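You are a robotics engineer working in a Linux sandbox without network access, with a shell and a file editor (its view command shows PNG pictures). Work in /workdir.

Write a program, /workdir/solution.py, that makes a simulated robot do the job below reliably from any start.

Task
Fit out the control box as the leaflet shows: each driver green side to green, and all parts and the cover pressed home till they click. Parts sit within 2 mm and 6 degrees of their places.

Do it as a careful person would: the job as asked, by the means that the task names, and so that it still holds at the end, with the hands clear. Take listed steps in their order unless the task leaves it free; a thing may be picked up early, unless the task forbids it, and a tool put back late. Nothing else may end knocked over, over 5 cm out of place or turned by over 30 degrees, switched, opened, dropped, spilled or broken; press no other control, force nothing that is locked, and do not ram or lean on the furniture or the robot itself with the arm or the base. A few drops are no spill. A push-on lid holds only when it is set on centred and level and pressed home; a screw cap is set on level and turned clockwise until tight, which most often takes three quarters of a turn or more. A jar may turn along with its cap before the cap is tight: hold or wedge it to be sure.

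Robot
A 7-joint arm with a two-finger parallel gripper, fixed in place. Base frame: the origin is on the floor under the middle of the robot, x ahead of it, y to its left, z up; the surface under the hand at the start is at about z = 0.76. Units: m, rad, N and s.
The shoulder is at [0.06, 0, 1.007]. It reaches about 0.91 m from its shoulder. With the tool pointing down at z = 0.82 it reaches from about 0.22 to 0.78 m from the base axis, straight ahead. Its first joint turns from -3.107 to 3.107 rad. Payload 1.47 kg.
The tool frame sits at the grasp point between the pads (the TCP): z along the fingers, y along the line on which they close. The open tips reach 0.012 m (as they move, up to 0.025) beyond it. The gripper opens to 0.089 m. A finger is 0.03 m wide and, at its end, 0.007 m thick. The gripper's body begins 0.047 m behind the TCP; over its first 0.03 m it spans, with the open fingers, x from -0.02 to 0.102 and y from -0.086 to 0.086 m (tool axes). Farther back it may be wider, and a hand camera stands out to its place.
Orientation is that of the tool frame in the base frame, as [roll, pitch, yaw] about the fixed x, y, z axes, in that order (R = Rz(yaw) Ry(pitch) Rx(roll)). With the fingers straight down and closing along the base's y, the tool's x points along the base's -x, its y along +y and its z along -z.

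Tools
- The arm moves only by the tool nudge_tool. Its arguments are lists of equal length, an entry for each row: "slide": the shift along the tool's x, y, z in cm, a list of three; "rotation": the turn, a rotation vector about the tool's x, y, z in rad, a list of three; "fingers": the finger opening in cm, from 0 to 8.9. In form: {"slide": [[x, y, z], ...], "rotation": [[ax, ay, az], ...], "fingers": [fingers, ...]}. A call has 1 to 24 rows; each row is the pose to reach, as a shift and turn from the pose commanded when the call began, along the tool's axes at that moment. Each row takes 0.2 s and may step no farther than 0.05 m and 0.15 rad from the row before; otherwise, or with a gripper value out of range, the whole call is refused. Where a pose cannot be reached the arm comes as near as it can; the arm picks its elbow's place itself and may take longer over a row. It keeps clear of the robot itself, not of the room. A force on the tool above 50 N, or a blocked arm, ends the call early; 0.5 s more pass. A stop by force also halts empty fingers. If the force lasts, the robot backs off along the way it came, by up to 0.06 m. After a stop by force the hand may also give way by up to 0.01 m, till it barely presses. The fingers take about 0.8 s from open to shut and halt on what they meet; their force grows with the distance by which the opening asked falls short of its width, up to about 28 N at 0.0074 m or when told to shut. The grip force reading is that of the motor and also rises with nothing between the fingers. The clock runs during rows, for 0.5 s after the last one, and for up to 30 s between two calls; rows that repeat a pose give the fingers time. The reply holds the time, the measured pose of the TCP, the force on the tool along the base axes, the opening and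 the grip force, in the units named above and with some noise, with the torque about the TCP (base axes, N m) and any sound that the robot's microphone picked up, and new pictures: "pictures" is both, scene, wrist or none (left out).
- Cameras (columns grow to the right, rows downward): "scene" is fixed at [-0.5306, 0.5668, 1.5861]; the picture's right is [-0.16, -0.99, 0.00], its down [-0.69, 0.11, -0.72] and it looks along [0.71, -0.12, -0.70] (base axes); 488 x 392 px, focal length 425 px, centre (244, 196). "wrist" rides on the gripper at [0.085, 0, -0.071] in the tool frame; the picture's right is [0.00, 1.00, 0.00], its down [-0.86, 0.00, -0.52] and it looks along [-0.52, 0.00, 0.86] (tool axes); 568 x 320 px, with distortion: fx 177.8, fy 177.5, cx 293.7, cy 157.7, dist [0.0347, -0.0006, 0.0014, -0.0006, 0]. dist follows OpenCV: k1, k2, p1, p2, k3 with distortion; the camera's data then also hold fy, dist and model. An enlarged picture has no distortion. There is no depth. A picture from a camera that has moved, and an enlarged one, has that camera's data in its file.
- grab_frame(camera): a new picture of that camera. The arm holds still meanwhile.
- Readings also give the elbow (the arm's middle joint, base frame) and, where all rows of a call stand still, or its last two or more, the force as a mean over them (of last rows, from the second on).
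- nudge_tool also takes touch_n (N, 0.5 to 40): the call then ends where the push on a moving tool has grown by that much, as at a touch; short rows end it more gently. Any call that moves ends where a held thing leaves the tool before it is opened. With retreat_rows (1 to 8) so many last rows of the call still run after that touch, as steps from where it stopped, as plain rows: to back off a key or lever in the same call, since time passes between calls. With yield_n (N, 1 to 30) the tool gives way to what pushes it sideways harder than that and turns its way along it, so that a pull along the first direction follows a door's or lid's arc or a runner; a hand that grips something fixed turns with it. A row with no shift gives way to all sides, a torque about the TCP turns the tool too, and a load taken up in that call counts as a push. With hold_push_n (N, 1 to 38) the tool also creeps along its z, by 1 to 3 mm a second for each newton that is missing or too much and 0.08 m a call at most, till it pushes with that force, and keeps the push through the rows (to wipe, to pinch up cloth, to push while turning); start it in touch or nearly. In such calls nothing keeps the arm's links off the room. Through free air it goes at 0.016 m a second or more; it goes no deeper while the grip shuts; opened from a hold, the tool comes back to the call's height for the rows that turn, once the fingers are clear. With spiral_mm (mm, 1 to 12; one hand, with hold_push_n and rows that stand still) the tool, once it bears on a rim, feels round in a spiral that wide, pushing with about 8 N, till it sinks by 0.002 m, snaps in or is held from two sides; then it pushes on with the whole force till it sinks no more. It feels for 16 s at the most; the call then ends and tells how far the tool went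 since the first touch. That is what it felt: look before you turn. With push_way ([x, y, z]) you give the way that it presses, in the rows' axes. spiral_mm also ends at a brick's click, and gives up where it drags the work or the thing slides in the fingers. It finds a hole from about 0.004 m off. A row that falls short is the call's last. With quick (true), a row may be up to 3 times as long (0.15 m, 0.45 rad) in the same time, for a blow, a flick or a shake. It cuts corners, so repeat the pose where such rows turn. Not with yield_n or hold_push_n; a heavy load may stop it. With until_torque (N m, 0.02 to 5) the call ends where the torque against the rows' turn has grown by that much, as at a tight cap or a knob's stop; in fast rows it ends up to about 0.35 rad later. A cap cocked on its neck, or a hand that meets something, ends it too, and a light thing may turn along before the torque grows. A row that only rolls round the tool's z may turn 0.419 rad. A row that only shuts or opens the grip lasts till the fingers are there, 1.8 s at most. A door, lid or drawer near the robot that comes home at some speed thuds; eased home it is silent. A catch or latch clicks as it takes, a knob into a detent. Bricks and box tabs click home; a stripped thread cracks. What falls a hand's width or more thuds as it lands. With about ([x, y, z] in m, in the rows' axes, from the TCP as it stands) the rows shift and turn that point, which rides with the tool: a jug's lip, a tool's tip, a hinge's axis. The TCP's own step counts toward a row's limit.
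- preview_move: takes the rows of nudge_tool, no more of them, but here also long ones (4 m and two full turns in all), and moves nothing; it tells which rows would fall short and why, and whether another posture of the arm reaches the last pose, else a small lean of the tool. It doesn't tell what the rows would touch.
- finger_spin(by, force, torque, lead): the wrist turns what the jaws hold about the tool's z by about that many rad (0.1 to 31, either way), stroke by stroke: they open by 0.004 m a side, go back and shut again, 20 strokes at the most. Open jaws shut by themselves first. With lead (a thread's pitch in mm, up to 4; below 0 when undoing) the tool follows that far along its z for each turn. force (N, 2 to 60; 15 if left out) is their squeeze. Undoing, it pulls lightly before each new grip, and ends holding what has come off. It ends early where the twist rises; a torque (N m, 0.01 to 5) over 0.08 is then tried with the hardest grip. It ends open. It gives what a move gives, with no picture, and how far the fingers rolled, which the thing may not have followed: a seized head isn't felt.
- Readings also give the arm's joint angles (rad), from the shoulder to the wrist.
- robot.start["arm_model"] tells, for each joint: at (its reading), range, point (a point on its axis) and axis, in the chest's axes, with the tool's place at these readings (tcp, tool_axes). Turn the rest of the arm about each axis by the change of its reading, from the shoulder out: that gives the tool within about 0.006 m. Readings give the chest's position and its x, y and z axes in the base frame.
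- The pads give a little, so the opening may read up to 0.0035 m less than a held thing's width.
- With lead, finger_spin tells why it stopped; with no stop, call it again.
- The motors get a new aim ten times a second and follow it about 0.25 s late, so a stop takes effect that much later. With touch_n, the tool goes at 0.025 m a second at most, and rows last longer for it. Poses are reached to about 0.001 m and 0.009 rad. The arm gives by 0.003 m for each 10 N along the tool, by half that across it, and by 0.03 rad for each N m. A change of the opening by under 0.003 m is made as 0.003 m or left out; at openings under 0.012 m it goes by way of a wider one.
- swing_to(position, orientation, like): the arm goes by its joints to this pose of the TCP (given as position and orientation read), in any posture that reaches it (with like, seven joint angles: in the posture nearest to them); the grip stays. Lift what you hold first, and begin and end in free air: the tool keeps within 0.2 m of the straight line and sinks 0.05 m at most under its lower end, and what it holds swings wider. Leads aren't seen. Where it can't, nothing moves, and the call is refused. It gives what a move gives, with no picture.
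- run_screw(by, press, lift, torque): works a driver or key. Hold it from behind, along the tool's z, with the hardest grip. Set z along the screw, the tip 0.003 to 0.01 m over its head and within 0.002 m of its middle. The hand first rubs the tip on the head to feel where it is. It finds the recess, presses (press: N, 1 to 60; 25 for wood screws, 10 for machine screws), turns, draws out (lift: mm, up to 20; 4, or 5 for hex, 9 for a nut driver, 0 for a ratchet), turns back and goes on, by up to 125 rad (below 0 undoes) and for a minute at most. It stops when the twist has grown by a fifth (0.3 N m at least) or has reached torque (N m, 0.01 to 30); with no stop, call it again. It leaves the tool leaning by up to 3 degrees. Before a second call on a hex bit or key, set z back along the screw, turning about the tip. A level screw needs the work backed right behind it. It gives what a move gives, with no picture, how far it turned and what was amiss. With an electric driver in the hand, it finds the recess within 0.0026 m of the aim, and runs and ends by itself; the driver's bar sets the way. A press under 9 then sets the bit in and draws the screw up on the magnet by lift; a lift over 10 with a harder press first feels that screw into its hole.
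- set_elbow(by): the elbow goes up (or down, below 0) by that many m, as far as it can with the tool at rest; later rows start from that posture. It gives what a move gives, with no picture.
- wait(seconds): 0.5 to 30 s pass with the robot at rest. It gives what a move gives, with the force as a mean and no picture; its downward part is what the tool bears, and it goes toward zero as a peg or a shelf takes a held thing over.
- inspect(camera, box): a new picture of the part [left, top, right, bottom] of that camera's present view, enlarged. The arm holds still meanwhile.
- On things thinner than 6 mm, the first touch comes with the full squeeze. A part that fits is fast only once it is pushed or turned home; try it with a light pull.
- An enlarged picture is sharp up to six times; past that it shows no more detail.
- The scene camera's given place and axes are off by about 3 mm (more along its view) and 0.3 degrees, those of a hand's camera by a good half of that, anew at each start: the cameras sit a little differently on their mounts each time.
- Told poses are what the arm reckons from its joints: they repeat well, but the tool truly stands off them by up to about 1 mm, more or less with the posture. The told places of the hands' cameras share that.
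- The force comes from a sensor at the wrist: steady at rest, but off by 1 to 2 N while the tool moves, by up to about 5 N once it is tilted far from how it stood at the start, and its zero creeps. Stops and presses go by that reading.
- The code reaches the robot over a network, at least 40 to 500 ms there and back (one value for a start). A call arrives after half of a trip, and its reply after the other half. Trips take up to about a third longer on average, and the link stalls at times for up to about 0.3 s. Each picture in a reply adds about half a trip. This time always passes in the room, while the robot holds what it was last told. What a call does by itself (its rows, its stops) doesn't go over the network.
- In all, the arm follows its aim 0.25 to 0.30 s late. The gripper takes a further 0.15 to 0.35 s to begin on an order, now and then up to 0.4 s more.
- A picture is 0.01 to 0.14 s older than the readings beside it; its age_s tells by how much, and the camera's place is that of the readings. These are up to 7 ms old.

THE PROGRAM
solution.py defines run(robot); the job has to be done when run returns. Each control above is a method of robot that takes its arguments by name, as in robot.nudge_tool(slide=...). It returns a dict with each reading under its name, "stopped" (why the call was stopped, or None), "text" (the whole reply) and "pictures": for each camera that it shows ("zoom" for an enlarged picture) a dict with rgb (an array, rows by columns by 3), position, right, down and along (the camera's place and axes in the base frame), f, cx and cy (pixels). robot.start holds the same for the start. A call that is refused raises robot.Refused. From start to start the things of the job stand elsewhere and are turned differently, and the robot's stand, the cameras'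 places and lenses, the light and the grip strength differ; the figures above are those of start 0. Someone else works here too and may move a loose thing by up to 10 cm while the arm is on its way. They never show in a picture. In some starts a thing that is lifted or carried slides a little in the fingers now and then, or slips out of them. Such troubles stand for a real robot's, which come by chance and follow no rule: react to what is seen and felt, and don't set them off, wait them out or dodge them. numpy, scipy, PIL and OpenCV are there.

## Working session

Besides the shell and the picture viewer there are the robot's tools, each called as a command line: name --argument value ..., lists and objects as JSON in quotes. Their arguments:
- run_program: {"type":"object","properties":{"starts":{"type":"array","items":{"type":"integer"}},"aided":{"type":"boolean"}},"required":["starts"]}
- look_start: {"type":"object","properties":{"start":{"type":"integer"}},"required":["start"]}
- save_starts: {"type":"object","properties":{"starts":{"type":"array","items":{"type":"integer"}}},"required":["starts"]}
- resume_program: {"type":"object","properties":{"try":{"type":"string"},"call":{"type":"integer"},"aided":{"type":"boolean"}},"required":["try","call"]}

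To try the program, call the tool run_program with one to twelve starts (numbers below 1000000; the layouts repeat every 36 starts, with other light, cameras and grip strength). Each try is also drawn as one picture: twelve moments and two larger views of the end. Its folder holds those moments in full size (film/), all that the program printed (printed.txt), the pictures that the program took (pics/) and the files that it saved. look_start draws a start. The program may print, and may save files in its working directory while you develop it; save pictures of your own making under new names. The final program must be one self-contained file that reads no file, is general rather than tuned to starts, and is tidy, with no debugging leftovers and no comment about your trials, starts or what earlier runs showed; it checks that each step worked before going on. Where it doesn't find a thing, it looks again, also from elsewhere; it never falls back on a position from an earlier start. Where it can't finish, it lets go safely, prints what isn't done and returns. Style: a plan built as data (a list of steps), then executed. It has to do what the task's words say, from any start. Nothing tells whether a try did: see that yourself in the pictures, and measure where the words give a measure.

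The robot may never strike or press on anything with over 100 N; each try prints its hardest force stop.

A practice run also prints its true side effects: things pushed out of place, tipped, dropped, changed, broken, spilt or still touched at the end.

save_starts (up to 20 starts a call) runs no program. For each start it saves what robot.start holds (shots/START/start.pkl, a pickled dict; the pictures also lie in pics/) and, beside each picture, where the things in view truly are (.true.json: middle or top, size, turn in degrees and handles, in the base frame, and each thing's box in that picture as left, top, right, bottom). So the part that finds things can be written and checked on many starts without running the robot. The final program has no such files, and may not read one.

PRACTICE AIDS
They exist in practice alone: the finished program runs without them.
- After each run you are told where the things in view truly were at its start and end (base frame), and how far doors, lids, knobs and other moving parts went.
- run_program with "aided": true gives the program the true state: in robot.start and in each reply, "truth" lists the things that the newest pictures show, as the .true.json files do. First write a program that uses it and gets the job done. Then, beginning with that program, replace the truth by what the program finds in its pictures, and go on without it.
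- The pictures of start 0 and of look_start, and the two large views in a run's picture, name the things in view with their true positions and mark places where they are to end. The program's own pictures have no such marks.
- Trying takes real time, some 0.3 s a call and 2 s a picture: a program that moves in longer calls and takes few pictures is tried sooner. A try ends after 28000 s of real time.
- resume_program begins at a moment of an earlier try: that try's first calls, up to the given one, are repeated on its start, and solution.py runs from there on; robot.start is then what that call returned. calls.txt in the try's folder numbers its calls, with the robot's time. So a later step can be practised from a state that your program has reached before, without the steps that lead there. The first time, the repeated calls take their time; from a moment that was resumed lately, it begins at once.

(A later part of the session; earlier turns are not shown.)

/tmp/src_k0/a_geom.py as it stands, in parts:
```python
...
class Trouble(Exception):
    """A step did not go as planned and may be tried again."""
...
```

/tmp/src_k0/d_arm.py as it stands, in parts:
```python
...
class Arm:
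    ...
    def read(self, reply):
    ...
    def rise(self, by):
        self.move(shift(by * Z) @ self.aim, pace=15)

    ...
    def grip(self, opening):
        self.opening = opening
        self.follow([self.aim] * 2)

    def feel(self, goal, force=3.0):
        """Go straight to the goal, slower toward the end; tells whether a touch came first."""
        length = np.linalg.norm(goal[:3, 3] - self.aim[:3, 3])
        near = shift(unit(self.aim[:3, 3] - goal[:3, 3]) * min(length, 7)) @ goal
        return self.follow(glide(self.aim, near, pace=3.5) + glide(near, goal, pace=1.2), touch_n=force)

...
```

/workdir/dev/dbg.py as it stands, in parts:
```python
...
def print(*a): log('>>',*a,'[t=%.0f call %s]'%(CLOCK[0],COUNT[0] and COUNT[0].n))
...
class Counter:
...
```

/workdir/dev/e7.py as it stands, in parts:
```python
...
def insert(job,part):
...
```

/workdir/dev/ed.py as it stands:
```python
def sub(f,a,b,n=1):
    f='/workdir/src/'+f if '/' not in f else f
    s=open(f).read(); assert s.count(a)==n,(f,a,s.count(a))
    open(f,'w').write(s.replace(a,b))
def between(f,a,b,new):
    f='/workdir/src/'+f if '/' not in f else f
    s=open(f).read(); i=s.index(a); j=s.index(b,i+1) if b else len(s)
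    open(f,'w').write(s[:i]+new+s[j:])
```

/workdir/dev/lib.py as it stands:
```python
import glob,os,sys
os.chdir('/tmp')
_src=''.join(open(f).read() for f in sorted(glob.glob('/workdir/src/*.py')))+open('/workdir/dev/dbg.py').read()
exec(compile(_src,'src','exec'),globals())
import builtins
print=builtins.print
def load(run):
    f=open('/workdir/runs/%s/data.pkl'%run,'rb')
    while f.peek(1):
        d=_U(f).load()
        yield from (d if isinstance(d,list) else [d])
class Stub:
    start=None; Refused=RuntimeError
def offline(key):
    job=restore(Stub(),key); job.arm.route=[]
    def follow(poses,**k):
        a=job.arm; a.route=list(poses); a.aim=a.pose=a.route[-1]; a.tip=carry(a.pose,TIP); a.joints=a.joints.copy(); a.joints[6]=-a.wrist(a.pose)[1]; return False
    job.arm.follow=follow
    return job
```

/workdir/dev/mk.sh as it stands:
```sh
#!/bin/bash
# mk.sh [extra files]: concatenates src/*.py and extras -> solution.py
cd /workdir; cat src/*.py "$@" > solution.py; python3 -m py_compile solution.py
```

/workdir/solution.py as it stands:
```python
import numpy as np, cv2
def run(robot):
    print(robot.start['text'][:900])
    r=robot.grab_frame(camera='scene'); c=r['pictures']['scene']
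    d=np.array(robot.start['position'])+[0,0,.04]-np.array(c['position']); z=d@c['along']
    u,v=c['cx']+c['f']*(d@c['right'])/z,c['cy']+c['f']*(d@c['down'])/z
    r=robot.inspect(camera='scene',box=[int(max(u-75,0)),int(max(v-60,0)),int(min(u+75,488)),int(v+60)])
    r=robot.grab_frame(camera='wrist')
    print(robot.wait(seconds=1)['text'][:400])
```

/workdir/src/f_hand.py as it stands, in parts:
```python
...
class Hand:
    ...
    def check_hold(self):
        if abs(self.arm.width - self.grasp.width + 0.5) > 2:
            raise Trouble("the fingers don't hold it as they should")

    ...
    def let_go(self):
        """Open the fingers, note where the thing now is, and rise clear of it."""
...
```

View /tmp/m.png

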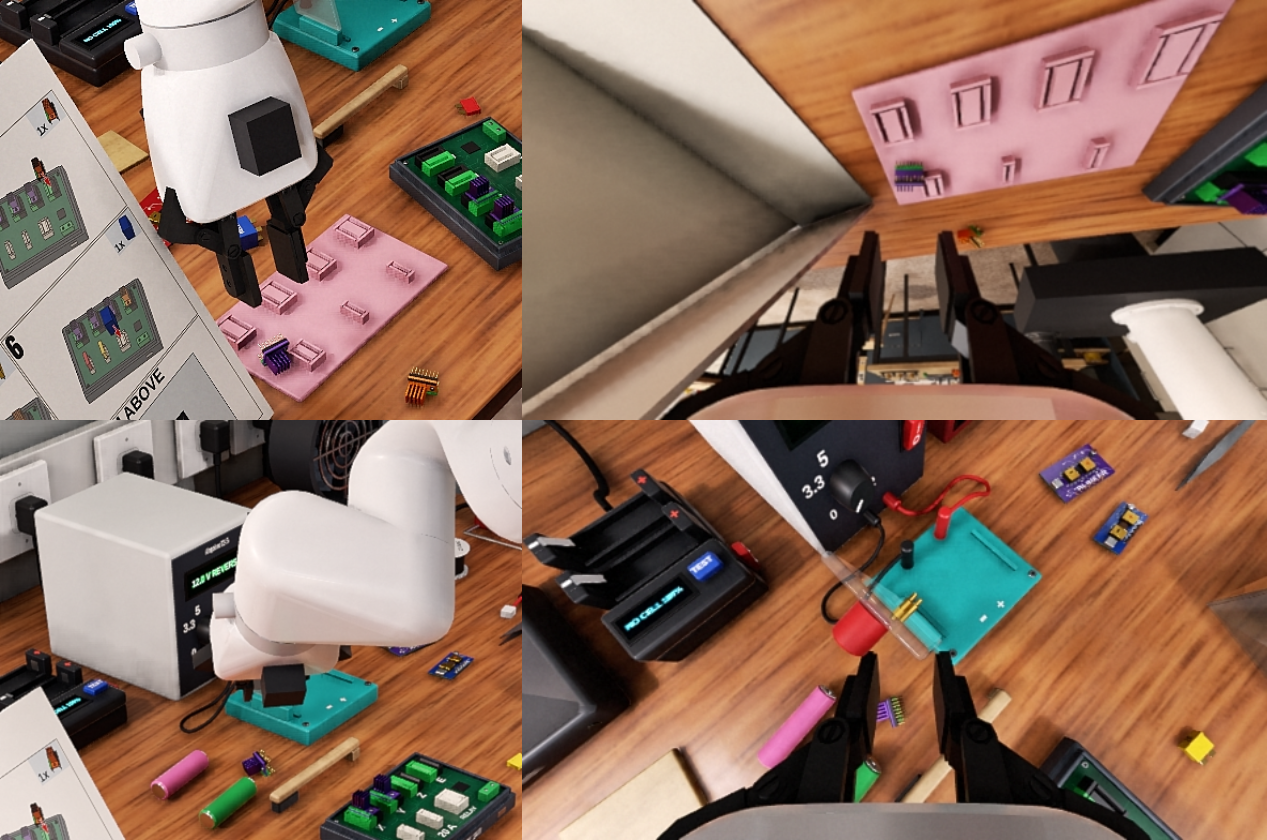

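```bash
cd /workdir; python3 - <<'EOF'
import sys; sys.path.insert(0,'/workdir/dev')
from ed import *
between('f_hand.py','''        arm.rise(14)
        arm.grip(0)
        self.check_hold()
        if self.tare''','    def top_grasps','''        arm.rise(14)
        for _ in range(2):
            arm.grip(0)
            self.check_hold()
            if self.tare - arm.force[2] < 0.6:
                self.failed.pop()
                return
        arm.feel(start)
        self.let_go()
        raise Trouble("the fingers caught hold of something else")

''')
EOF
grep -n "def lift_alone" -A16 src/f_hand.py; sed -n 1,303p src/c_vision.py
```

```text
163:    def lift_alone(self):
164-        """Lift a part a little, and make sure by the weight that nothing else comes with it."""
165-        arm, start = self.arm, self.arm.aim
166-        arm.rise(14)
167-        for _ in range(2):
168-            arm.grip(0)
169-            self.check_hold()
170-            if self.tare - arm.force[2] < 0.6:
171-                self.failed.pop()
172-                return
173-        arm.feel(start)
174-        self.let_go()
175-        raise Trouble("the fingers caught hold of something else")
176-
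177-    def top_grasps(self, part, pose):
178-        """Ways to take a lying part from above, squarely or not, with their costs."""
179-        shape, ground = part.shape, self.room.relief(pose[:3, 3])


# ---------------------------------------------------------------- pictures

# Each colour: middle and half width of its hue (degrees), then ranges of saturation and brightness.
COLOURS = {
    "purple": (274, 22, 0.33, 2, 0.1, 2),
    "lilac": (276, 18, 0.16, 2, 0.55, 2),
    "peach": (37, 9, 0.15, 0.62, 0.85, 2),
    "red": (357, 11, 0.55, 2, 0.25, 2),
    "yellow": (51, 10, 0.5, 2, 0.5, 2),
    "blue": (219, 16, 0.45, 2, 0.15, 2),
    "green": (120, 34, 0.42, 2, 0.2, 2),
    "teal": (178, 16, 0.5, 2, 0.3, 2),
    "board": (150, 24, 0.4, 2, 0.06, 0.5),
    "black": (0, 200, -1, 0.5, -1, 0.36),
    "dark": (0, 200, -1, 2, -1, 0.17),
    "white": (0, 200, -1, 0.27, 0.45, 2),
    "smoke": (24, 30, 0.1, 0.58, 0.2, 0.62),
    "tan": (25, 9, 0.53, 0.9, 0.35, 2),
    "pink": (332, 26, 0.12, 0.5, 0.35, 2),
}
# What else a colour may look like, in deep shade or in glare.
GUISES = {"black": "dark", "purple": "lilac", "orange": "glint"}
# Colours close to the bench's: ranges of hue and richness, counted from the wood nearby.
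NEAR_WOOD = {"wood": (-9, 8, -0.18, 0.13), "orange": (-19, 14, 0.11, 2), "brass": (8, 38, -0.4, 0.15)}
# How much a smooth patch of a driver's colour counts, and how much a ribbed patch of no clear colour.
DRIVER_SIGNS = {"purple": (0.7, 0.15), "orange": (0.25, 0.4)}


def within(value, low, high, blur):
    return np.clip(np.minimum(value - low, high - value) / (2 * blur) + 0.5, 0, 1)


def camera_pose(picture):
    pose = shift(1000 * np.array(picture["position"]))
    pose[:3, :3] = Rotation.from_matrix(np.array([picture[k] for k in ("right", "down", "along")]).T).as_matrix()
    return pose


class View:
    """A picture without distortion, with the camera's pose and the things known to be in its way."""

    def __init__(self, picture, told, mount, gain, others=()):
        self.told, self.pose, self.others = told, told @ mount, others
        self.focal, self.centre = picture["f"], np.array([picture["cx"], picture["cy"]]) - 0.5
        self.rgb = cv2.GaussianBlur(picture["rgb"] * np.float32(gain / 255), (0, 0), 0.7)
        self.tones = np.sqrt(self.rgb)
        hue, self.saturation, self.brightness = cv2.split(cv2.cvtColor(self.rgb, cv2.COLOR_RGB2HSV))
        self.hue = hue - 18 * (self.brightness - 0.7)
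        self.richness = self.saturation + 0.3 * self.brightness
        self.maps = {}

    @property
    def eye(self):
        return self.pose[:3, 3]

    def colour(self, name):
        """For each pixel, from 0 to 1, how well it fits a colour."""
        if name not in self.maps:
            guise = self.colour(GUISES[name]) * (1 - self.colour("ground")) if name in GUISES else 0
            self.maps[name] = np.maximum(self.classify(name), guise)
        return self.maps[name]

    def beyond_wood(self, values, usual):
        """How far the values lie above those of the wood around each pixel."""
        tan = self.colour("tan") * (np.abs(self.richness - 0.89) < 0.11)
        return values - (cv2.blur(values * tan, (151, 151)) + 0.03 * usual) / (cv2.blur(tan, (151, 151)) + 0.03)

    def classify(self, name):
        if name == "ground":
            return np.maximum(self.colour("wood"), self.colour("pink"))
        if name == "edge":
            return within(cv2.morphologyEx(self.tones, cv2.MORPH_GRADIENT, np.ones((5, 5))).max(2), 0.11, 2, 0.04)
        if name == "ribbed":
            return cv2.erode(self.colour("edge"), np.ones((8, 8)))
        if name == "glint":
            return self.colour("peach") * cv2.dilate(self.colour("edge"), np.ones((9, 9)))
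        if name in NEAR_WOOD:
            hue = self.beyond_wood(self.hue, 25)
            richness = self.beyond_wood(self.richness, 0.88)
            return (within(hue, *NEAR_WOOD[name][:2], 2.5) * within(richness, *NEAR_WOOD[name][2:], 0.04)
                    * (1 - self.colour("dark")))
        middle, half, *ranges = COLOURS[name]
        return (within(wrap(self.hue - middle, 360), -half, half, 3) * within(self.saturation, *ranges[:2], 0.06)
                * within(self.brightness, *ranges[2:], 0.05))

    def evidence(self, name):
        """For each pixel, how much it speaks for (1) or against (-1) a surface of that colour."""
        if (name,) not in self.maps:
            glare = 0.55 * self.colour("white") if name in GUISES else 0
            other = (1 - self.colour("ground")) * (0.45 + 0.7 * self.colour("dark") + glare)
            self.maps[name,] = np.maximum(2 * self.colour(name), other) - 1
        return self.maps[name,]

    def project(self, points):
        seen = (points - self.eye) @ self.pose[:3, :3]
        return seen[..., :2] / np.maximum(seen[..., 2:], 1e-3) * self.focal + self.centre

    def shows(self, points):
        pixels = self.project(points)
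        return ((pixels > 2) & (pixels < np.array(self.rgb.shape[1::-1]) - 3)).all(-1)

    def outline(self, shape, pose):
        """A picture that is 1 within a thing's outline, and a little beyond."""
        hull = cv2.convexHull(np.int32(np.clip(self.project(carry(pose, shape.corners)), -9999, 9999)))
        return cv2.polylines(cv2.fillConvexPoly(np.zeros_like(self.hue), hull, 1.0), [hull], True, 1.0, 4)

    def uncovered(self, name):
        """A colour where it doesn't belong to one of the known things."""
        known = [self.outline(shape, pose) for shape, pose in self.others if name in shape.colours]
        return self.colour(name) * (1 - np.max(known + [np.zeros_like(self.hue)], 0))

    def signs(self, name):
        """Signs of a loose part of some colour. A driver's may be lost in glare, but its fins and pins still show."""
        if name not in DRIVER_SIGNS:
            return self.uncovered(name)
        (smooth, faded), ribbed = DRIVER_SIGNS[name], self.colour("ribbed")
        foreign = sum(map(self.colour, {*DRIVER_SIGNS, "red", "yellow", "blue", "pink", "board"} - {name}))
        known = sum(self.outline(*other) for other in self.others)
        return (self.uncovered(name) * np.clip(2 * cv2.blur(ribbed, (11, 11)), smooth, 1)
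                + faded * ribbed * np.clip(1 - 3 * cv2.blur(foreign, (11, 11)) - known, 0, 1))

    def sample(self, image, points):
        """The image's values where a table of points is seen; 0 outside the picture."""
        pixels = self.project(points).astype(np.float32)
        return cv2.remap(image, pixels[..., 0], pixels[..., 1], cv2.INTER_LINEAR)


# ---------------------------------------------------------------- fitting shapes to pictures

Matches = namedtuple("Matches", "points normals offsets weights")


def depth_of(things, eye, rays):
    """Distance, in ray lengths, to the nearest of some (shape, pose) pairs."""
    hits = [shape.cast(carry(inverse(pose), eye), rays @ pose[:3, :3])[0] for shape, pose in things]
    return np.min(hits + [np.full(len(rays), np.inf)], 0)


def visible_edges(view, shape, pose):
    """Points on the edges in sight: place, direction, normal, and the colours on both sides."""
    eye = carry(inverse(pose), view.eye)
    rays = shape.edge_points - eye
    normals = np.cross(shape.edge_ways, unit(rays))
    keep = np.flatnonzero(view.shows(carry(pose, shape.edge_points)) & (np.linalg.norm(normals, axis=1) > 0.3))
    keep = keep[shape.cast(eye, rays[keep])[0] > 0.9997]
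    rays, normals, ways = rays[keep], unit(normals[keep]), shape.edge_ways[keep]
    colours, faces, clear = [], [], True
    for side in (-0.25, 0.25):
        _, block, face = shape.cast(eye, rays + side * normals)
        colours.append(np.where(block < 0, -1, shape.colour[block]))
        faces.append(face)
        clear &= depth_of(view.others, view.eye, (rays + 3 * side * normals) @ pose[:3, :3].T) > 1
    keep = clear & ((colours[0] != colours[1]) | ((faces[0] != faces[1]) & (colours[0] >= 0)))
    return (carry(pose, eye + rays[keep]), ways[keep] @ pose[:3, :3].T, normals[keep] @ pose[:3, :3].T,
            colours[0][keep], colours[1][keep])


def match_edges(view, shape, pose, reach):
    """How far, across each edge in sight, the best fitting edge of the picture lies."""
    points, ways, normals, before, after = visible_edges(view, shape, pose)
    if not len(points):
        return Matches(points, normals, np.zeros(0), np.zeros(0))
    pixel = np.linalg.norm(points.mean(0) - view.eye) / view.focal
    step = max(pixel / 2, reach / 14)
    count = max(int(reach / step), 2)
    offsets = np.arange(-count - 5, count + 6) * step
    lines = points[:, None] + offsets[:, None] * normals[:, None]
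    tones = sum(view.sample(view.tones, lines + k * pixel * ways[:, None]) for k in (-2, 0, 2)) / 3
    slope = np.linalg.norm(tones[:, 5:-3] - tones[:, 3:-5], axis=2)
    fits = np.array([view.sample(view.colour(name), lines) for name in shape.colours])
    rows = np.arange(len(points))
    one, other = fits[before, rows], fits[after, rows]
    one, other = np.where(before[:, None] < 0, 1 - other, one), np.where(after[:, None] < 0, 1 - one, other)
    agree = (0.3 + np.maximum(one[:, :-10], one[:, 2:-8])) * (0.3 + np.maximum(other[:, 10:], other[:, 8:-2])) / 1.69
    left, middle, right = slope[:, :-2], slope[:, 1:-1], slope[:, 2:]
    quality = ((middle >= left) & (middle >= right)) * middle / (middle + 0.03) * agree
    best = (quality * np.exp(-(offsets[5:-5] / max(reach, 2 * step)) ** 2)).argmax(1)
    left, middle, right = left[rows, best], middle[rows, best], right[rows, best]
    found = offsets[best + 5] + step * np.clip((right - left) / (2 * (2 * middle - left - right) + 1e-6), -1, 1)
    return Matches(points, normals, found, quality[rows, best] * np.where(before == after, 0.4, 1))


def motion_rows(matches, frame):
    """How each match's offset changes with a small shift and turn along and about a frame's axes."""
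    normals = matches.normals @ frame[:3, :3]
    return np.c_[normals, np.cross(carry(inverse(frame), matches.points), normals)]


def robust_step(rows, offsets, weights, scale, slack, drift):
    """The small motion that best explains the offsets, held back by a prior of the given slack."""
    step, prior = np.zeros(rows.shape[1]), 1 / np.asarray(slack, float) ** 2
    for _ in range(5):
        trust = weights / (1 + ((offsets - rows @ step) / scale) ** 2) / (4 * scale) ** 2
        step = np.linalg.solve((rows.T * trust) @ rows + np.diag(prior), (rows.T * trust) @ offsets - prior * drift)
    return step


def moved(pose, step):
    return pose @ shift(step[:3]) @ turn(step[3:])


FREE = (20, 20, 20, 0.5, 0.5, 0.5)
RESTING = (20, 20, 0.5, 1e-4, 1e-4, 0.5)
FLAT = (20, 20, 0.01, 1e-4, 1e-4, 0.5)


def fit(shape, pose, views, reaches, slack=FREE, level=False):
    """The pose near the given one at which the shape's edges lie on those of the pictures.

    The slack says how freely it may shift and turn, in its own axes or else in the room's.
    """
    drift = np.zeros(6)
    for reach in reaches:
        matches = Matches(*map(np.concatenate, zip(*[match_edges(v, shape, pose, reach) for v in views])))
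        frame = shift(carry(pose, shape.middle)) if level else pose @ shift(shape.middle)
        step = robust_step(motion_rows(matches, frame), matches.offsets, matches.weights, reach / 3, slack, drift)
        pose, drift = moved(frame, step) @ inverse(frame) @ pose, drift + step
    return pose


def support(shape, pose, views, reach=0.6):
    """How well, from 0 to 1, the pictures bear out the shape's edges."""
    matches = Matches(*map(np.concatenate, zip(*[match_edges(v, shape, pose, reach) for v in views])))
    return (matches.weights * np.exp(-(matches.offsets / (0.7 * reach)) ** 2)).sum() / (len(matches.weights) + 10)


def facing(eye, point):
    """A frame at a point with its z away from the eye."""
    frame = shift(point)
    along = unit(point - eye)
    across = unit(np.cross(along, X if abs(along[0]) < 0.9 else Y))
    frame[:3, :3] = np.array([across, np.cross(along, across), along]).T
    return frame


def square(count, pitch):
    steps = (np.arange(count) - (count - 1) / 2) * pitch
    return sheet(steps, steps, 0)


def colour_score(shape, pose, view):
    """The evidence for the shape's colours, summed over its outline, per mm squared."""
    pitch = shape.radius / 16
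    points = carry(facing(view.eye, carry(pose, shape.middle)), square(34, pitch))
    rays = (points - view.eye).reshape(-1, 3)
    hit, block, _ = shape.cast(carry(inverse(pose), view.eye), rays @ pose[:3, :3])
    seen = np.flatnonzero(np.isfinite(hit) & view.shows(view.eye + rays))
    values = np.array([view.sample(view.evidence(name), points).ravel() for name in shape.colours])
    return values[shape.colour[block[seen]], seen].sum() * pitch ** 2


def colour_rating(shape, pose, views):
    """The evidence for the shape's colours, on the scale of the support for its edges."""
    return 0.25 * sum(colour_score(shape, pose, view) for view in views) / shape.radius ** 2


@lru_cache(None)
def portraits(shape):
    """Small pictures of a shape's colours from all round, and the frames that they were drawn in."""
    k = np.arange(200) + 0.5
    up = 1 - k / 100
    ways = np.c_[np.sqrt(1 - up ** 2) * np.cos(2.4 * k), np.sqrt(1 - up ** 2) * np.sin(2.4 * k), up]
    frames, pictures = [], []
    for eye in shape.middle + 175 * ways:
        frames.append(facing(eye, shape.middle))
        _, block, _ = shape.cast(eye, carry(frames[-1], square(48, shape.radius / 24)).reshape(-1, 3) - eye)
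        colours = np.where(block < 0, -1, shape.colour[block]).reshape(24, 2, 24, 2)
        pictures.append([(colours == c).mean((1, 3)) for c in range(len(shape.colours))])
    return frames, np.array(pictures, np.float32).reshape(len(frames), -1)


def rough_poses(shape, view, near, count):
    """The unlike poses, near a point, in which the shape's colours fit the picture best."""
    frames, pictures = portraits(shape)
    pitch, slide = shape.radius / 12, 8
    maps = [cv2.GaussianBlur(view.evidence(name), (0, 0), 1.2) for name in shape.colours]
    found = []
    for roll in np.arange(36) * np.pi / 18:
        frame = facing(view.eye, near) @ turn(roll * Z)
        patch = np.array([view.sample(m, carry(frame, square(24 + 2 * slide, pitch))) for m in maps])
        windows = sliding_window_view(patch, (24, 24), (1, 2)).transpose(1, 2, 0, 3, 4)
        scores = pictures @ windows.reshape(-1, pictures.shape[1]).T
        for k in np.argsort(-scores.max(1))[:12]:
            offset = (np.array(divmod(scores[k].argmax(), 2 * slide + 1)) - slide) * pitch
            found.append((scores[k].max(), frame @ shift([*offset, 0]) @ inverse(frames[k])))
    poses = []
    for _, pose in sorted(found, key=lambda f: -f[0]):
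        if len(poses) < count and all(np.trace(pose[:3, :3].T @ p[:3, :3]) < 2.85 for p in poses):
            poses.append(pose)
    return poses


def colour_shares(shape, pose, view, colour):
    """How much of the colour seen around a shape lies within its outline, and how much of the outline it fills."""
    points = carry(facing(view.eye, carry(pose, shape.middle)), square(50, shape.radius / 16))
    rays = (points - view.eye).reshape(-1, 3)
    seen = view.sample(view.uncovered(colour), points).ravel()
    inside = seen[np.isfinite(depth_of([(shape, pose)], view.eye, rays))]
    return inside.sum() / (seen.sum() + 10), inside.sum() / (len(inside) + 1)
```

```bash
cd /workdir; sed -n 343,440p src/c_vision.py
```

```text
def peaks(scores, spacing, count):
    """The indices of the highest points of a map, each some way from the others."""
    scores, found = scores.copy(), []
    for _ in range(count):
        i, j = np.unravel_index(scores.argmax(), scores.shape)
        found.append((i, j))
        scores[max(i - spacing, 0):i + spacing + 1, max(j - spacing, 0):j + spacing + 1] = -np.inf
    return found


def standing_poses(shape, view, grid, count):
    """The likeliest poses of a big thing on the bench, within a grid of points 4 mm apart."""
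    raised = grid + Z * 0.75 * shape.hi[:, 2].max()
    maps = [view.sample(view.evidence(name), raised) for name in shape.colours]
    maps.append(0.5 * view.sample(view.colour("ground") - 0.5, grid))
    margin, eye = int(shape.radius / 4) + 2, 3000 * Z
    maps = [np.pad(m, margin) for m in maps]
    yaws, scores = np.arange(72) * np.pi / 36, []
    for yaw in yaws:
        points = carry(turn(-yaw * Z), square(2 * margin + 1, 4))
        block = shape.cast(eye, points.reshape(-1, 3) - eye)[1].reshape(points.shape[:2])
        colours = np.where(block < 0, len(shape.colours), shape.colour[block])
        colours[np.linalg.norm(points, axis=2) > 4 * margin] = -1
        scores.append(sum(cv2.matchTemplate(m, np.float32(colours == k), cv2.TM_CCORR) for k, m in enumerate(maps)))
    scores, grid_yaw = np.array(scores), heading(grid[1, 0] - grid[0, 0])
    return [shift(grid[i, j]) @ turn(Z * (grid_yaw + yaws[scores[:, i, j].argmax()]))
            for i, j in peaks(scores.max(0), 15, count)]


def spots(view, colour, grid):
    """Part-sized patches of a colour within a grid of points 2 mm apart, as (score, place) pairs."""
    seen = view.sample(view.signs(colour), grid)
    _, patch, sizes, _ = cv2.connectedComponentsWithStats(cv2.dilate(np.uint8(seen > 0.5), np.ones((2, 2))))
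    seen[(patch > 0) & (sizes[patch, 2:4].max(2) > 22)] *= 0.2
    radii = 2 * np.linalg.norm(square(29, 1), axis=2)
    ring = within(radii, 19, 27, 1)
    scores = (cv2.filter2D(seen, -1, 4 * within(radii, -9, 13, 4))
              * (0.15 + cv2.filter2D(view.sample(view.colour("ground"), grid), -1, ring / ring.sum()) ** 2))
    scores *= scores >= cv2.dilate(scores, np.ones((5, 5)))
    return [(scores[p], grid[p]) for p in peaks(scores, 9, 6) if scores[p] > 8]


def perched_poses(views, near):
    """Poses of the cover as it may lie aslant on something near a point, found from its fan's white grille."""
    radii = 2 * np.linalg.norm(square(29, 1), axis=2)
    disc, ring = within(radii, -9, 17, 1), within(radii, 21, 27, 1)
    grids = np.array([near * [1, 1, 0] + Z * (BENCH + height) + square(130, 2) for height in range(56, 104, 2)])
    scores = []
    for view in views:
        wires = np.maximum(view.tones.min(2) - cv2.GaussianBlur(view.tones.min(2), (0, 0), 4), 0)
        scores.append([cv2.filter2D(view.sample(wires, g), -1, disc / disc.sum() - ring / ring.sum()) for g in grids])
    grille, slants = grids.reshape(-1, 3)[np.min(scores, 0).argmax()], np.arange(-4, 5) * 0.13
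    poses = [shift(grille) @ turn(slant) @ turn(yaw * Z) @ shift(-58 * Z)
             for slant, yaw in product(lattice(slants, slants, [0]), np.arange(18) * np.pi / 18)]
    poses = [pose for pose in poses if -5 < COVER.lowest(pose) - BENCH < (22 if pose[2, 2] > 0.999 else 6)]
    poses.sort(key=lambda pose: -support(COVER, pose, views, 4))
    return [fit(COVER, pose, views, (6, 4, 3, 2, 1.5, 1), (5, 5, 5, 0.2, 0.2, 0.2)) for pose in poses[:8]]


def front_edge(view):
    """A frame on the bench's front edge, x pointing into the bench, and the edge's contrast."""
    chroma = view.saturation * within(view.hue, 10, 40, 3)
    lines = sheet(np.arange(250, 760, 4), np.arange(-450, 451, 10), BENCH)
    found = []
    for angle in np.radians(np.arange(-80, 81)):
        points = carry(turn(angle * Z), lines)
        values, seen = view.sample(chroma, points), view.shows(points)
        step = ((values[3:] - values[:-3]) * (seen[3:] & seen[:-3])).mean(1)
        found.append((step.max(), angle, 256 + 4 * step.argmax()))
    contrast, angle, distance = max(found)
    return turn(angle * Z) @ shift([distance, 0, BENCH]), contrast


def calibrate(shape, pose, views):
    """The error of the camera's mount, found together with the pose of a thing on the bench."""
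    mount, drift = np.eye(4), np.zeros(12)
    slack = FLAT + (2, 2, 3, 0.004, 0.004, 0.004)
    for reach in (5, 4, 3, 2, 1.5, 1, 0.8, 0.6):
        rows, offsets, weights = [], [], []
        for view in views:
            view.pose = view.told @ mount
            matches = match_edges(view, shape, pose, reach)
            rows.append(np.c_[motion_rows(matches, pose), -motion_rows(matches, view.pose)])
            offsets.append(matches.offsets)
            weights.append(matches.weights / 4)
        step = robust_step(*map(np.concatenate, (rows, offsets, weights)), reach / 3, slack, drift)
        pose, mount, drift = moved(pose, step[:6]), moved(mount, step[6:]), drift + step
    return pose, mount
```

```bash
cd /workdir; grep -l "BUG" runs/0[3-9]*/log.txt | tr '\n' ' '; bash dev/mk.sh; cp solution.py old/clean_055.py; awk 'length>120' solution.py; python3 -m pyflakes solution.py 2>&1 | head; python3 - <<'EOF'
import ast,re,collections
src=open('/workdir/solution.py').read(); t=ast.parse(src)
words=collections.Counter(re.findall(r'[A-Za-z_]\w*',src))
for n in ast.walk(t):
    if isinstance(n,(ast.FunctionDef,ast.ClassDef)) and words[n.name]<2: print('unused',n.name)
    if isinstance(n,ast.FunctionDef):
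        st={x.id for x in ast.walk(n) if isinstance(x,ast.Name) and isinstance(x.ctx,ast.Store)}|{a.arg for a in n.args.args}
        ld={x.id for x in ast.walk(n) if isinstance(x,ast.Name) and isinstance(x.ctx,ast.Load)}
        u=st-ld-{'_','self'}
        if u: print(n.name,'unused locals',u)
for n in t.body:
    if isinstance(n,ast.Assign):
        for x in ast.walk(n.targets[0]):
            if isinstance(x,ast.Name) and words[x.id]<2: print('unused const',x.id)
print(re.findall(r'.*(?:open\(|truth|pickle|imwrite|trial|debug).*',src)); print(len(src.split('\n')),'lines')
EOF
```

```text
python3.13: No module named pyflakes
unused run
[]
2016 lines
```

run_program --starts '[26,27,28,29,30]'

```text
start 26: the program ran to its end; ended at 1671 s after 821 calls; force stops 0; side effects: none; picture: runs/055_start26/film.png
truly, at the start (base frame, m): control box middle [0.632, -0.059, 0.774], turned -101.0 degrees; motor driver middle [0.671, 0.235, 0.77], turned 79.0 degrees; motor driver middle [0.718, -0.206, 0.767], turned -114.0 degrees; motor driver middle [0.644, -0.182, 0.767], turned -99.0 degrees; extruder driver middle [0.724, 0.018, 0.767], turned 108.0 degrees; ten-amp fuse middle [0.759, 0.075, 0.762], turned -88.0 degrees; twenty-amp fuse middle [0.641, 0.052, 0.766], turned -108.0 degrees; bed relay middle [0.547, 0.207, 0.768], turned -61.0 degrees; fan cover middle [0.665, -0.32, 0.789], turned 177.0 degrees
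truly, at the end (base frame, m): control box middle [0.632, -0.059, 0.774], turned -101.0 degrees; motor driver middle [0.654, -0.078, 0.792], turned -101.0 degrees; motor driver middle [0.665, -0.019, 0.792], turned -101.0 degrees; motor driver middle [0.659, -0.049, 0.792], turned -101.0 degrees; extruder driver middle [0.648, -0.108, 0.792], turned -101.0 degrees; ten-amp fuse middle [0.62, -0.011, 0.79], turned 79.0 degrees; twenty-amp fuse middle [0.614, -0.038, 0.79], turned -101.0 degrees; bed relay middle [0.608, -0.07, 0.797], turned 80.0 degrees; fan cover middle [0.632, -0.059, 0.806], turned -101.0 degrees; flux brush middle [0.765, -0.06, 0.769], turned -90.0 degrees; test cradle clamp middle [0.85, -0.093, 0.847], turned to 105.0 degrees (shut 0.0, open 105.0); lithium cell middle [0.798, 0.019, 0.769], turned -85.0 degrees; antistatic holder middle [0.659, 0.141, 0.766], turned -101.0 degrees; lithium cell middle [0.861, 0.009, 0.769], turned -85.0 degrees; test cradle middle [0.855, -0.16, 0.776], turned -90.0 degrees; black banana plug middle [0.893, -0.14, 0.793], turned -90.0 degrees
truly, parts that move: test cradle clamp turns from 0 (shut) to 105 (open) degrees: 105 at the start, 105 to 105 on the way, 105 at the end; soldering station power switch turns from -12 (shut) to 12 (open) degrees: -12 at the start, -12 to -12 on the way, -12 at the end; reflow hot plate power switch turns from -12 (shut) to 12 (open) degrees: -12 at the start, -12 to -12 on the way, -12 at the end; soldering station heat dial turns from 0 (shut) to 180 (open) degrees: 0 at the start, 0 to 0 on the way, 0 at the end
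look the bench over
bring the box within reach
fit the X driver
fit the Y driver
fit the Z driver
  out of reach
  the fingers caught hold of something else
fit the extruder driver
fit the 10 A fuse
  the fingers don't hold it as they should
  stopped in row 10: the held thing left the tool
fit the 20 A fuse
fit the bed relay
  stopped in row 9: the held thing left the tool
  stopped in row 1: the held thing left the tool
put on the cover
take the hand away
The control box is fitted out and closed.

start 27: the program ran to its end; ended at 2298 s after 966 calls; force stops 5, the hardest at 53 N; side effects: cradle clamp was changed; picture: runs/055_start27/film.png
truly, at the start (base frame, m): control box middle [0.368, 0.263, 0.774], turned 87.0 degrees; motor driver middle [0.122, 0.416, 0.767], turned 19.0 degrees; motor driver middle [0.525, 0.448, 0.767], turned 103.0 degrees; motor driver middle [0.469, 0.318, 0.767], turned -155.0 degrees; extruder driver middle [0.333, 0.467, 0.767], turned -110.0 degrees; ten-amp fuse middle [0.17, 0.509, 0.764], turned 154.0 degrees; twenty-amp fuse middle [0.427, 0.356, 0.762], turned -85.0 degrees; bed relay middle [0.274, 0.554, 0.768], turned 174.0 degrees; fan cover middle [0.552, 0.075, 0.789], turned -52.0 degrees; antistatic holder middle [0.249, 0.447, 0.766], turned -45.0 degrees; driver board middle [0.364, 0.562, 0.764], turned -37.0 degrees; lithium cell middle [0.445, 0.472, 0.769], turned -40.0 degrees; solder reel middle [0.298, 0.638, 0.796], turned -45.0 degrees; flux brush middle [0.477, 0.393, 0.769], turned -45.0 degrees; test cradle clamp middle [0.56, 0.43, 0.847], turned to 105.0 degrees (shut 0.0, open 105.0); soldering station power switch middle [0.293, 0.712, 0.819], turned to -12.0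 degrees (shut -12.0, open 12.0)
truly, at the end (base frame, m): control box middle [0.368, 0.263, 0.774], turned 87.0 degrees; motor driver middle [0.342, 0.25, 0.792], turned 87.0 degrees; motor driver middle [0.343, 0.28, 0.792], turned 87.0 degrees; motor driver middle [0.34, 0.22, 0.792], turned 87.0 degrees; extruder driver middle [0.345, 0.31, 0.792], turned 87.0 degrees; ten-amp fuse middle [0.386, 0.217, 0.79], turned 87.0 degrees; twenty-amp fuse middle [0.387, 0.245, 0.79], turned 87.0 degrees; bed relay middle [0.389, 0.278, 0.797], turned -94.0 degrees; fan cover middle [0.368, 0.263, 0.806], turned -93.0 degrees; flux brush middle [0.477, 0.393, 0.769], turned -45.0 degrees; lithium cell middle [0.445, 0.472, 0.769], turned -40.0 degrees; antistatic holder middle [0.249, 0.447, 0.766], turned -45.0 degrees; test cradle clamp middle [0.611, 0.38, 0.8], turned to -0.0 degrees (shut 0.0, open 105.0); test cradle middle [0.612, 0.386, 0.776], turned -44.0 degrees; lithium cell middle [0.496, 0.509, 0.769], turned -40.0 degrees; black banana plug middle [0.624, 0.427, 0.793], turned -44.0 degrees
truly, parts that move: test cradle clamp turns from 0 (shut) to 105 (open) degrees: 105 at the start, -0 to 105 on the way, -0 at the end; soldering station power switch turns from -12 (shut) to 12 (open) degrees: -12 at the start, -12 to -12 on the way, -12 at the end; soldering station heat dial turns from 0 (shut) to 180 (open) degrees: 0 at the start, 0 to 0 on the way, 0 at the end; reflow hot plate start button slides from 0 (shut) to 3 (open) mm: -0 at the start, -0 to -0 on the way, -0 at the end; reflow hot plate power switch turns from -12 (shut) to 12 (open) degrees: -12 at the start, -12 to -12 on the way, -12 at the end; bench power supply volts dial turns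 from 0 (shut) to 270 (open) degrees: 0 at the start, 0 to 0 on the way, 0 at the end; bench power supply power switch turns from -12 (shut) to 12 (open) degrees: -12 at the start, -12 to -12 on the way, -12 at the end; heat gun power switch turns from -12 (shut) to 12 (open) degrees: -12 at the start, -12 to -12 on the way, -12 at the end
look the bench over
  the arm fell short
bring the box within reach
fit the X driver
fit the Y driver
fit the Z driver
  something is in the way
fit the extruder driver
fit the 10 A fuse
  stopped in row 17: the force on the tool passed its limit at 50 N (the readings are from after the stop)
  stopped in row 20: the force on the tool passed its limit at 50 N (the readings are from after the stop)
  stopped in row 14: the force on the tool passed its limit at 50 N (the readings are from after the stop)
  something is in the way
  the fingers came down on something
  stopped in row 1: the force on the tool passed its limit at 50 N (the readings are from after the stop)
fit the 20 A fuse
fit the bed relay
put on the cover
take the hand away
The control box is fitted out and closed.

start 28: the program ran to its end; ended at 1311 s after 659 calls; force stops 0; side effects: none; picture: runs/055_start28/film.png
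truly, at the start (base frame, m): control box middle [0.578, -0.049, 0.774], turned 176.0 degrees; motor driver middle [0.568, 0.115, 0.767], turned -11.0 degrees; motor driver middle [0.618, 0.045, 0.769], turned -98.0 degrees; motor driver middle [0.527, 0.148, 0.767], turned -95.0 degrees; extruder driver middle [0.693, -0.008, 0.767], turned 43.0 degrees; ten-amp fuse middle [0.688, -0.108, 0.762], turned -100.0 degrees; twenty-amp fuse middle [0.552, -0.136, 0.762], turned 142.0 degrees; bed relay middle [0.553, 0.062, 0.768], turned 89.0 degrees; fan cover middle [0.659, -0.257, 0.789], turned -169.0 degrees; control box leaflet middle [0.635, 0.504, 0.893], turned -86.0 degrees; antistatic holder middle [0.646, 0.143, 0.766], turned -89.0 degrees
truly, at the end (base frame, m): control box middle [0.578, -0.049, 0.774], turned 176.0 degrees; motor driver middle [0.622, -0.077, 0.792], turned 176.0 degrees; motor driver middle [0.592, -0.075, 0.792], turned 176.0 degrees; motor driver middle [0.562, -0.073, 0.792], turned 176.0 degrees; extruder driver middle [0.532, -0.071, 0.792], turned 176.0 degrees; ten-amp fuse middle [0.625, -0.031, 0.79], turned -4.0 degrees; twenty-amp fuse middle [0.597, -0.03, 0.79], turned 177.0 degrees; bed relay middle [0.564, -0.028, 0.797], turned -3.0 degrees; fan cover middle [0.578, -0.049, 0.806], turned 176.0 degrees; flux brush middle [0.765, -0.06, 0.769], turned -90.0 degrees; antistatic holder middle [0.646, 0.143, 0.766], turned -89.0 degrees; lithium cell middle [0.798, 0.019, 0.769], turned -85.0 degrees; test cradle clamp middle [0.85, -0.093, 0.847], turned to 105.0 degrees (shut 0.0, open 105.0); lithium cell middle [0.861, 0.009, 0.769], turned -85.0 degrees; test cradle middle [0.855, -0.16, 0.776], turned -90.0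 degrees; driver board middle [0.805, 0.14, 0.764], turned -82.0 degrees
truly, parts that move: test cradle clamp turns from 0 (shut) to 105 (open) degrees: 105 at the start, 105 to 105 on the way, 105 at the end; reflow hot plate power switch turns from -12 (shut) to 12 (open) degrees: -12 at the start, -12 to -12 on the way, -12 at the end
look the bench over
bring the box within reach
fit the X driver
fit the Y driver
fit the Z driver
fit the extruder driver
fit the 10 A fuse
fit the 20 A fuse
fit the bed relay
put on the cover
take the hand away
The control box is fitted out and closed.

start 29: the program ran to its end; ended at 1221 s after 692 calls; force stops 1, the hardest at 50 N; side effects: none; picture: runs/055_start29/film.png
truly, at the start (base frame, m): control box middle [0.605, 0.018, 0.774], turned 6.0 degrees; motor driver middle [0.691, 0.112, 0.767], turned -11.0 degrees; motor driver middle [0.551, 0.125, 0.767], turned -111.0 degrees; motor driver middle [0.749, 0.336, 0.767], turned 5.0 degrees; extruder driver middle [0.727, 0.153, 0.767], turned -146.0 degrees; ten-amp fuse middle [0.76, 0.201, 0.762], turned -12.0 degrees; twenty-amp fuse middle [0.688, 0.148, 0.762], turned -103.0 degrees; bed relay middle [0.615, 0.11, 0.768], turned -9.0 degrees; fan cover middle [0.66, -0.161, 0.789], turned 147.0 degrees; antistatic holder middle [0.65, 0.255, 0.766], turned -93.0 degrees
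truly, at the end (base frame, m): control box middle [0.605, 0.018, 0.774], turned 6.0 degrees; motor driver middle [0.587, 0.041, 0.792], turned 6.0 degrees; motor driver middle [0.557, 0.038, 0.792], turned 6.0 degrees; motor driver middle [0.617, 0.045, 0.792], turned 6.0 degrees; extruder driver middle [0.647, 0.048, 0.792], turned 6.0 degrees; ten-amp fuse middle [0.562, -0.007, 0.79], turned 6.0 degrees; twenty-amp fuse middle [0.59, -0.004, 0.79], turned 6.0 degrees; bed relay middle [0.623, -0.001, 0.797], turned 7.0 degrees; fan cover middle [0.605, 0.018, 0.806], turned -173.0 degrees; flux brush middle [0.765, 0.04, 0.769], turned -90.0 degrees; test cradle clamp middle [0.85, 0.007, 0.847], turned to 105.0 degrees (shut 0.0, open 105.0); lithium cell middle [0.798, 0.119, 0.769], turned -85.0 degrees; antistatic holder middle [0.65, 0.255, 0.766], turned -93.0 degrees; test cradle middle [0.855, -0.06, 0.776], turned -90.0 degrees; lithium cell middle [0.861, 0.109, 0.769], turned -85.0 degrees; black banana plug middle [0.893, -0.04, 0.793], turned -90.0 degrees
truly, parts that move: test cradle clamp turns from 0 (shut) to 105 (open) degrees: 105 at the start, 105 to 105 on the way, 105 at the end; soldering station power switch turns from -12 (shut) to 12 (open) degrees: -12 at the start, -12 to -12 on the way, -12 at the end; heat gun trigger slides from 0 (shut) to 8 (open) mm: -0 at the start, -0 to -0 on the way, -0 at the end; reflow hot plate power switch turns from -12 (shut) to 12 (open) degrees: -12 at the start, -12 to -12 on the way, -12 at the end; soldering station heat dial turns from 0 (shut) to 180 (open) degrees: 0 at the start, 0 to 0 on the way, 0 at the end
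look the bench over
bring the box within reach
fit the X driver
fit the Y driver
fit the Z driver
fit the extruder driver
fit the 10 A fuse
fit the 20 A fuse
fit the bed relay
put on the cover
take the hand away
The control box is fitted out and closed.

start 30: the program ran to its end; ended at 1497 s after 714 calls; force stops 0; side effects: none; picture: runs/055_start30/film.png
truly, at the start (base frame, m): control box middle [0.713, -0.053, 0.774], turned -94.0 degrees; motor driver middle [0.587, 0.053, 0.767], turned 109.0 degrees; motor driver middle [0.597, 0.236, 0.767], turned 78.0 degrees; motor driver middle [0.769, 0.22, 0.767], turned -153.0 degrees; extruder driver middle [0.772, 0.047, 0.767], turned -147.0 degrees; ten-amp fuse middle [0.667, -0.201, 0.762], turned -80.0 degrees; twenty-amp fuse middle [0.591, -0.031, 0.762], turned 146.0 degrees; bed relay middle [0.588, 0.116, 0.768], turned -149.0 degrees; fan cover middle [0.69, -0.326, 0.789], turned -12.0 degrees; antistatic holder middle [0.692, 0.14, 0.766], turned -90.0 degrees; control box leaflet middle [0.683, 0.474, 0.893], turned -86.0 degrees
truly, at the end (base frame, m): control box middle [0.713, -0.053, 0.774], turned -94.0 degrees; motor driver middle [0.739, -0.04, 0.792], turned -94.0 degrees; motor driver middle [0.737, -0.07, 0.792], turned -94.0 degrees; motor driver middle [0.741, -0.01, 0.792], turned -94.0 degrees; extruder driver middle [0.735, -0.1, 0.792], turned -94.0 degrees; ten-amp fuse middle [0.695, -0.007, 0.79], turned -94.0 degrees; twenty-amp fuse middle [0.693, -0.035, 0.79], turned -94.0 degrees; bed relay middle [0.691, -0.068, 0.797], turned 86.0 degrees; fan cover middle [0.713, -0.053, 0.806], turned 86.0 degrees; flux brush middle [0.815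, -0.06, 0.769], turned -90.0 degrees; test cradle clamp middle [0.9, -0.093, 0.847], turned to 105.0 degrees (shut 0.0, open 105.0); lithium cell middle [0.848, 0.019, 0.769], turned -85.0 degrees; antistatic holder middle [0.692, 0.14, 0.766], turned -90.0 degrees; lithium cell middle [0.911, 0.009, 0.769], turned -85.0 degrees; test cradle middle [0.905, -0.16, 0.776], turned -90.0 degrees; black banana plug middle [0.943, -0.14, 0.793], turned -90.0 degrees
truly, parts that move: test cradle clamp turns from 0 (shut) to 105 (open) degrees: 105 at the start, 105 to 105 on the way, 105 at the end; soldering station power switch turns from -12 (shut) to 12 (open) degrees: -12 at the start, -12 to -12 on the way, -12 at the end; soldering station heat dial turns from 0 (shut) to 180 (open) degrees: 0 at the start, 0 to 0 on the way, 0 at the end
look the bench over
bring the box within reach
fit the X driver
fit the Y driver
fit the Z driver
fit the extruder driver
fit the 10 A fuse
fit the 20 A fuse
fit the bed relay
put on the cover
take the hand away
The control box is fitted out and closed.
```

```bash
cd /workdir; ls runs/055_start27 runs/055_start27/film; cat runs/055_start27/printed.txt | head -30; ls runs/055_start27/pics | wc -l; cat dev/pics.py dev/zp.py dev/show.py
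```

```text
runs/055_start27:
calls.txt
film
film.png
pics
printed.txt
solution.py

runs/055_start27/film:
00_0s.png
01_53s.png
02_111s.png
03_209s.png
04_333s.png
05_522s.png
06_761s.png
07_945s.png
08_1168s.png
09_1522s.png
10_1880s.png
11_2298s.png
look the bench over
  the arm fell short
bring the box within reach
fit the X driver
fit the Y driver
fit the Z driver
  something is in the way
fit the extruder driver
fit the 10 A fuse
  stopped in row 17: the force on the tool passed its limit at 50 N (the readings are from after the stop)
  stopped in row 20: the force on the tool passed its limit at 50 N (the readings are from after the stop)
  stopped in row 14: the force on the tool passed its limit at 50 N (the readings are from after the stop)
  something is in the way
  the fingers came down on something
  stopped in row 1: the force on the tool passed its limit at 50 N (the readings are from after the stop)
fit the 20 A fuse
fit the bed relay
put on the cover
take the hand away
The control box is fitted out and closed.
542
import sys,cv2,numpy as np
# pics.py run:idx ... -> /tmp/m.png
ims=[]
for a in sys.argv[1:]:
    r,i=a.split(':'); P=np.load('/workdir/runs/%s/ov.npy'%r)
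    lo,hi=(i.split('-')*2)[:2]; ims+=list(P[int(lo):int(hi)+1])
ims+=[0*ims[0]]*(-len(ims)%6)
cv2.imwrite('/tmp/m.png',np.concatenate([np.concatenate(ims[i:i+6],1) for i in range(0,len(ims),6)]))
import sys,cv2,json,glob,numpy as np
# zp.py run t0 t1 [stride] -> /tmp/m.png : the program's own pictures between two robot times
run,t0,t1=sys.argv[1],float(sys.argv[2]),float(sys.argv[3]); st=int(sys.argv[4]) if len(sys.argv)>4 else 1
T={int(l.split()[0]):float(l.split()[1]) for l in open('/workdir/runs/%s/calls.txt'%run)}
ims=[]
for f in sorted(glob.glob('/workdir/runs/%s/pics/*zoom.png'%run),key=lambda f:int(f.split('/')[-1].split('_')[0])):
    n=int(f.split('/')[-1].split('_')[0]); t=T.get(n-1,-1)
    if t0<=t<=t1:
        im=cv2.resize(cv2.imread(f),(256,144),interpolation=cv2.INTER_AREA)
        for c,w in (((0,0,0),3),((255,255,255),1)): cv2.putText(im,'%d %.0fs'%(n,t),(3,13),0,0.42,c,w)
        ims.append(im)
ims=ims[::st][:48]; ims+=[0*ims[0]]*(-len(ims)%6)
cv2.imwrite('/tmp/m.png',np.concatenate([np.concatenate(ims[i:i+6],1) for i in range(0,len(ims),6)]))
# show.py run/i ...: both views with the pose found now
exec(open('/workdir/dev/lib.py').read())
for a in sys.argv[1:]:
    run,i=a.split('/'); d=list(load(run))[int(i)]
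    s,pose=_fp(d['shape'],d['views'],d['near'],d['things'],[])
    for v in d['views']: _overlay(v,[(d['shape'],pose)],carry(pose,d['shape'].middle),48,out=300,label='%s %.2f'%(a[4:],s))
PICS+=[0*PICS[0]]*(-len(PICS)%4)
cv2.imwrite('/tmp/m.png',np.concatenate([np.concatenate(PICS[i:i+4],1) for i in range(0,len(PICS),4)]))
```

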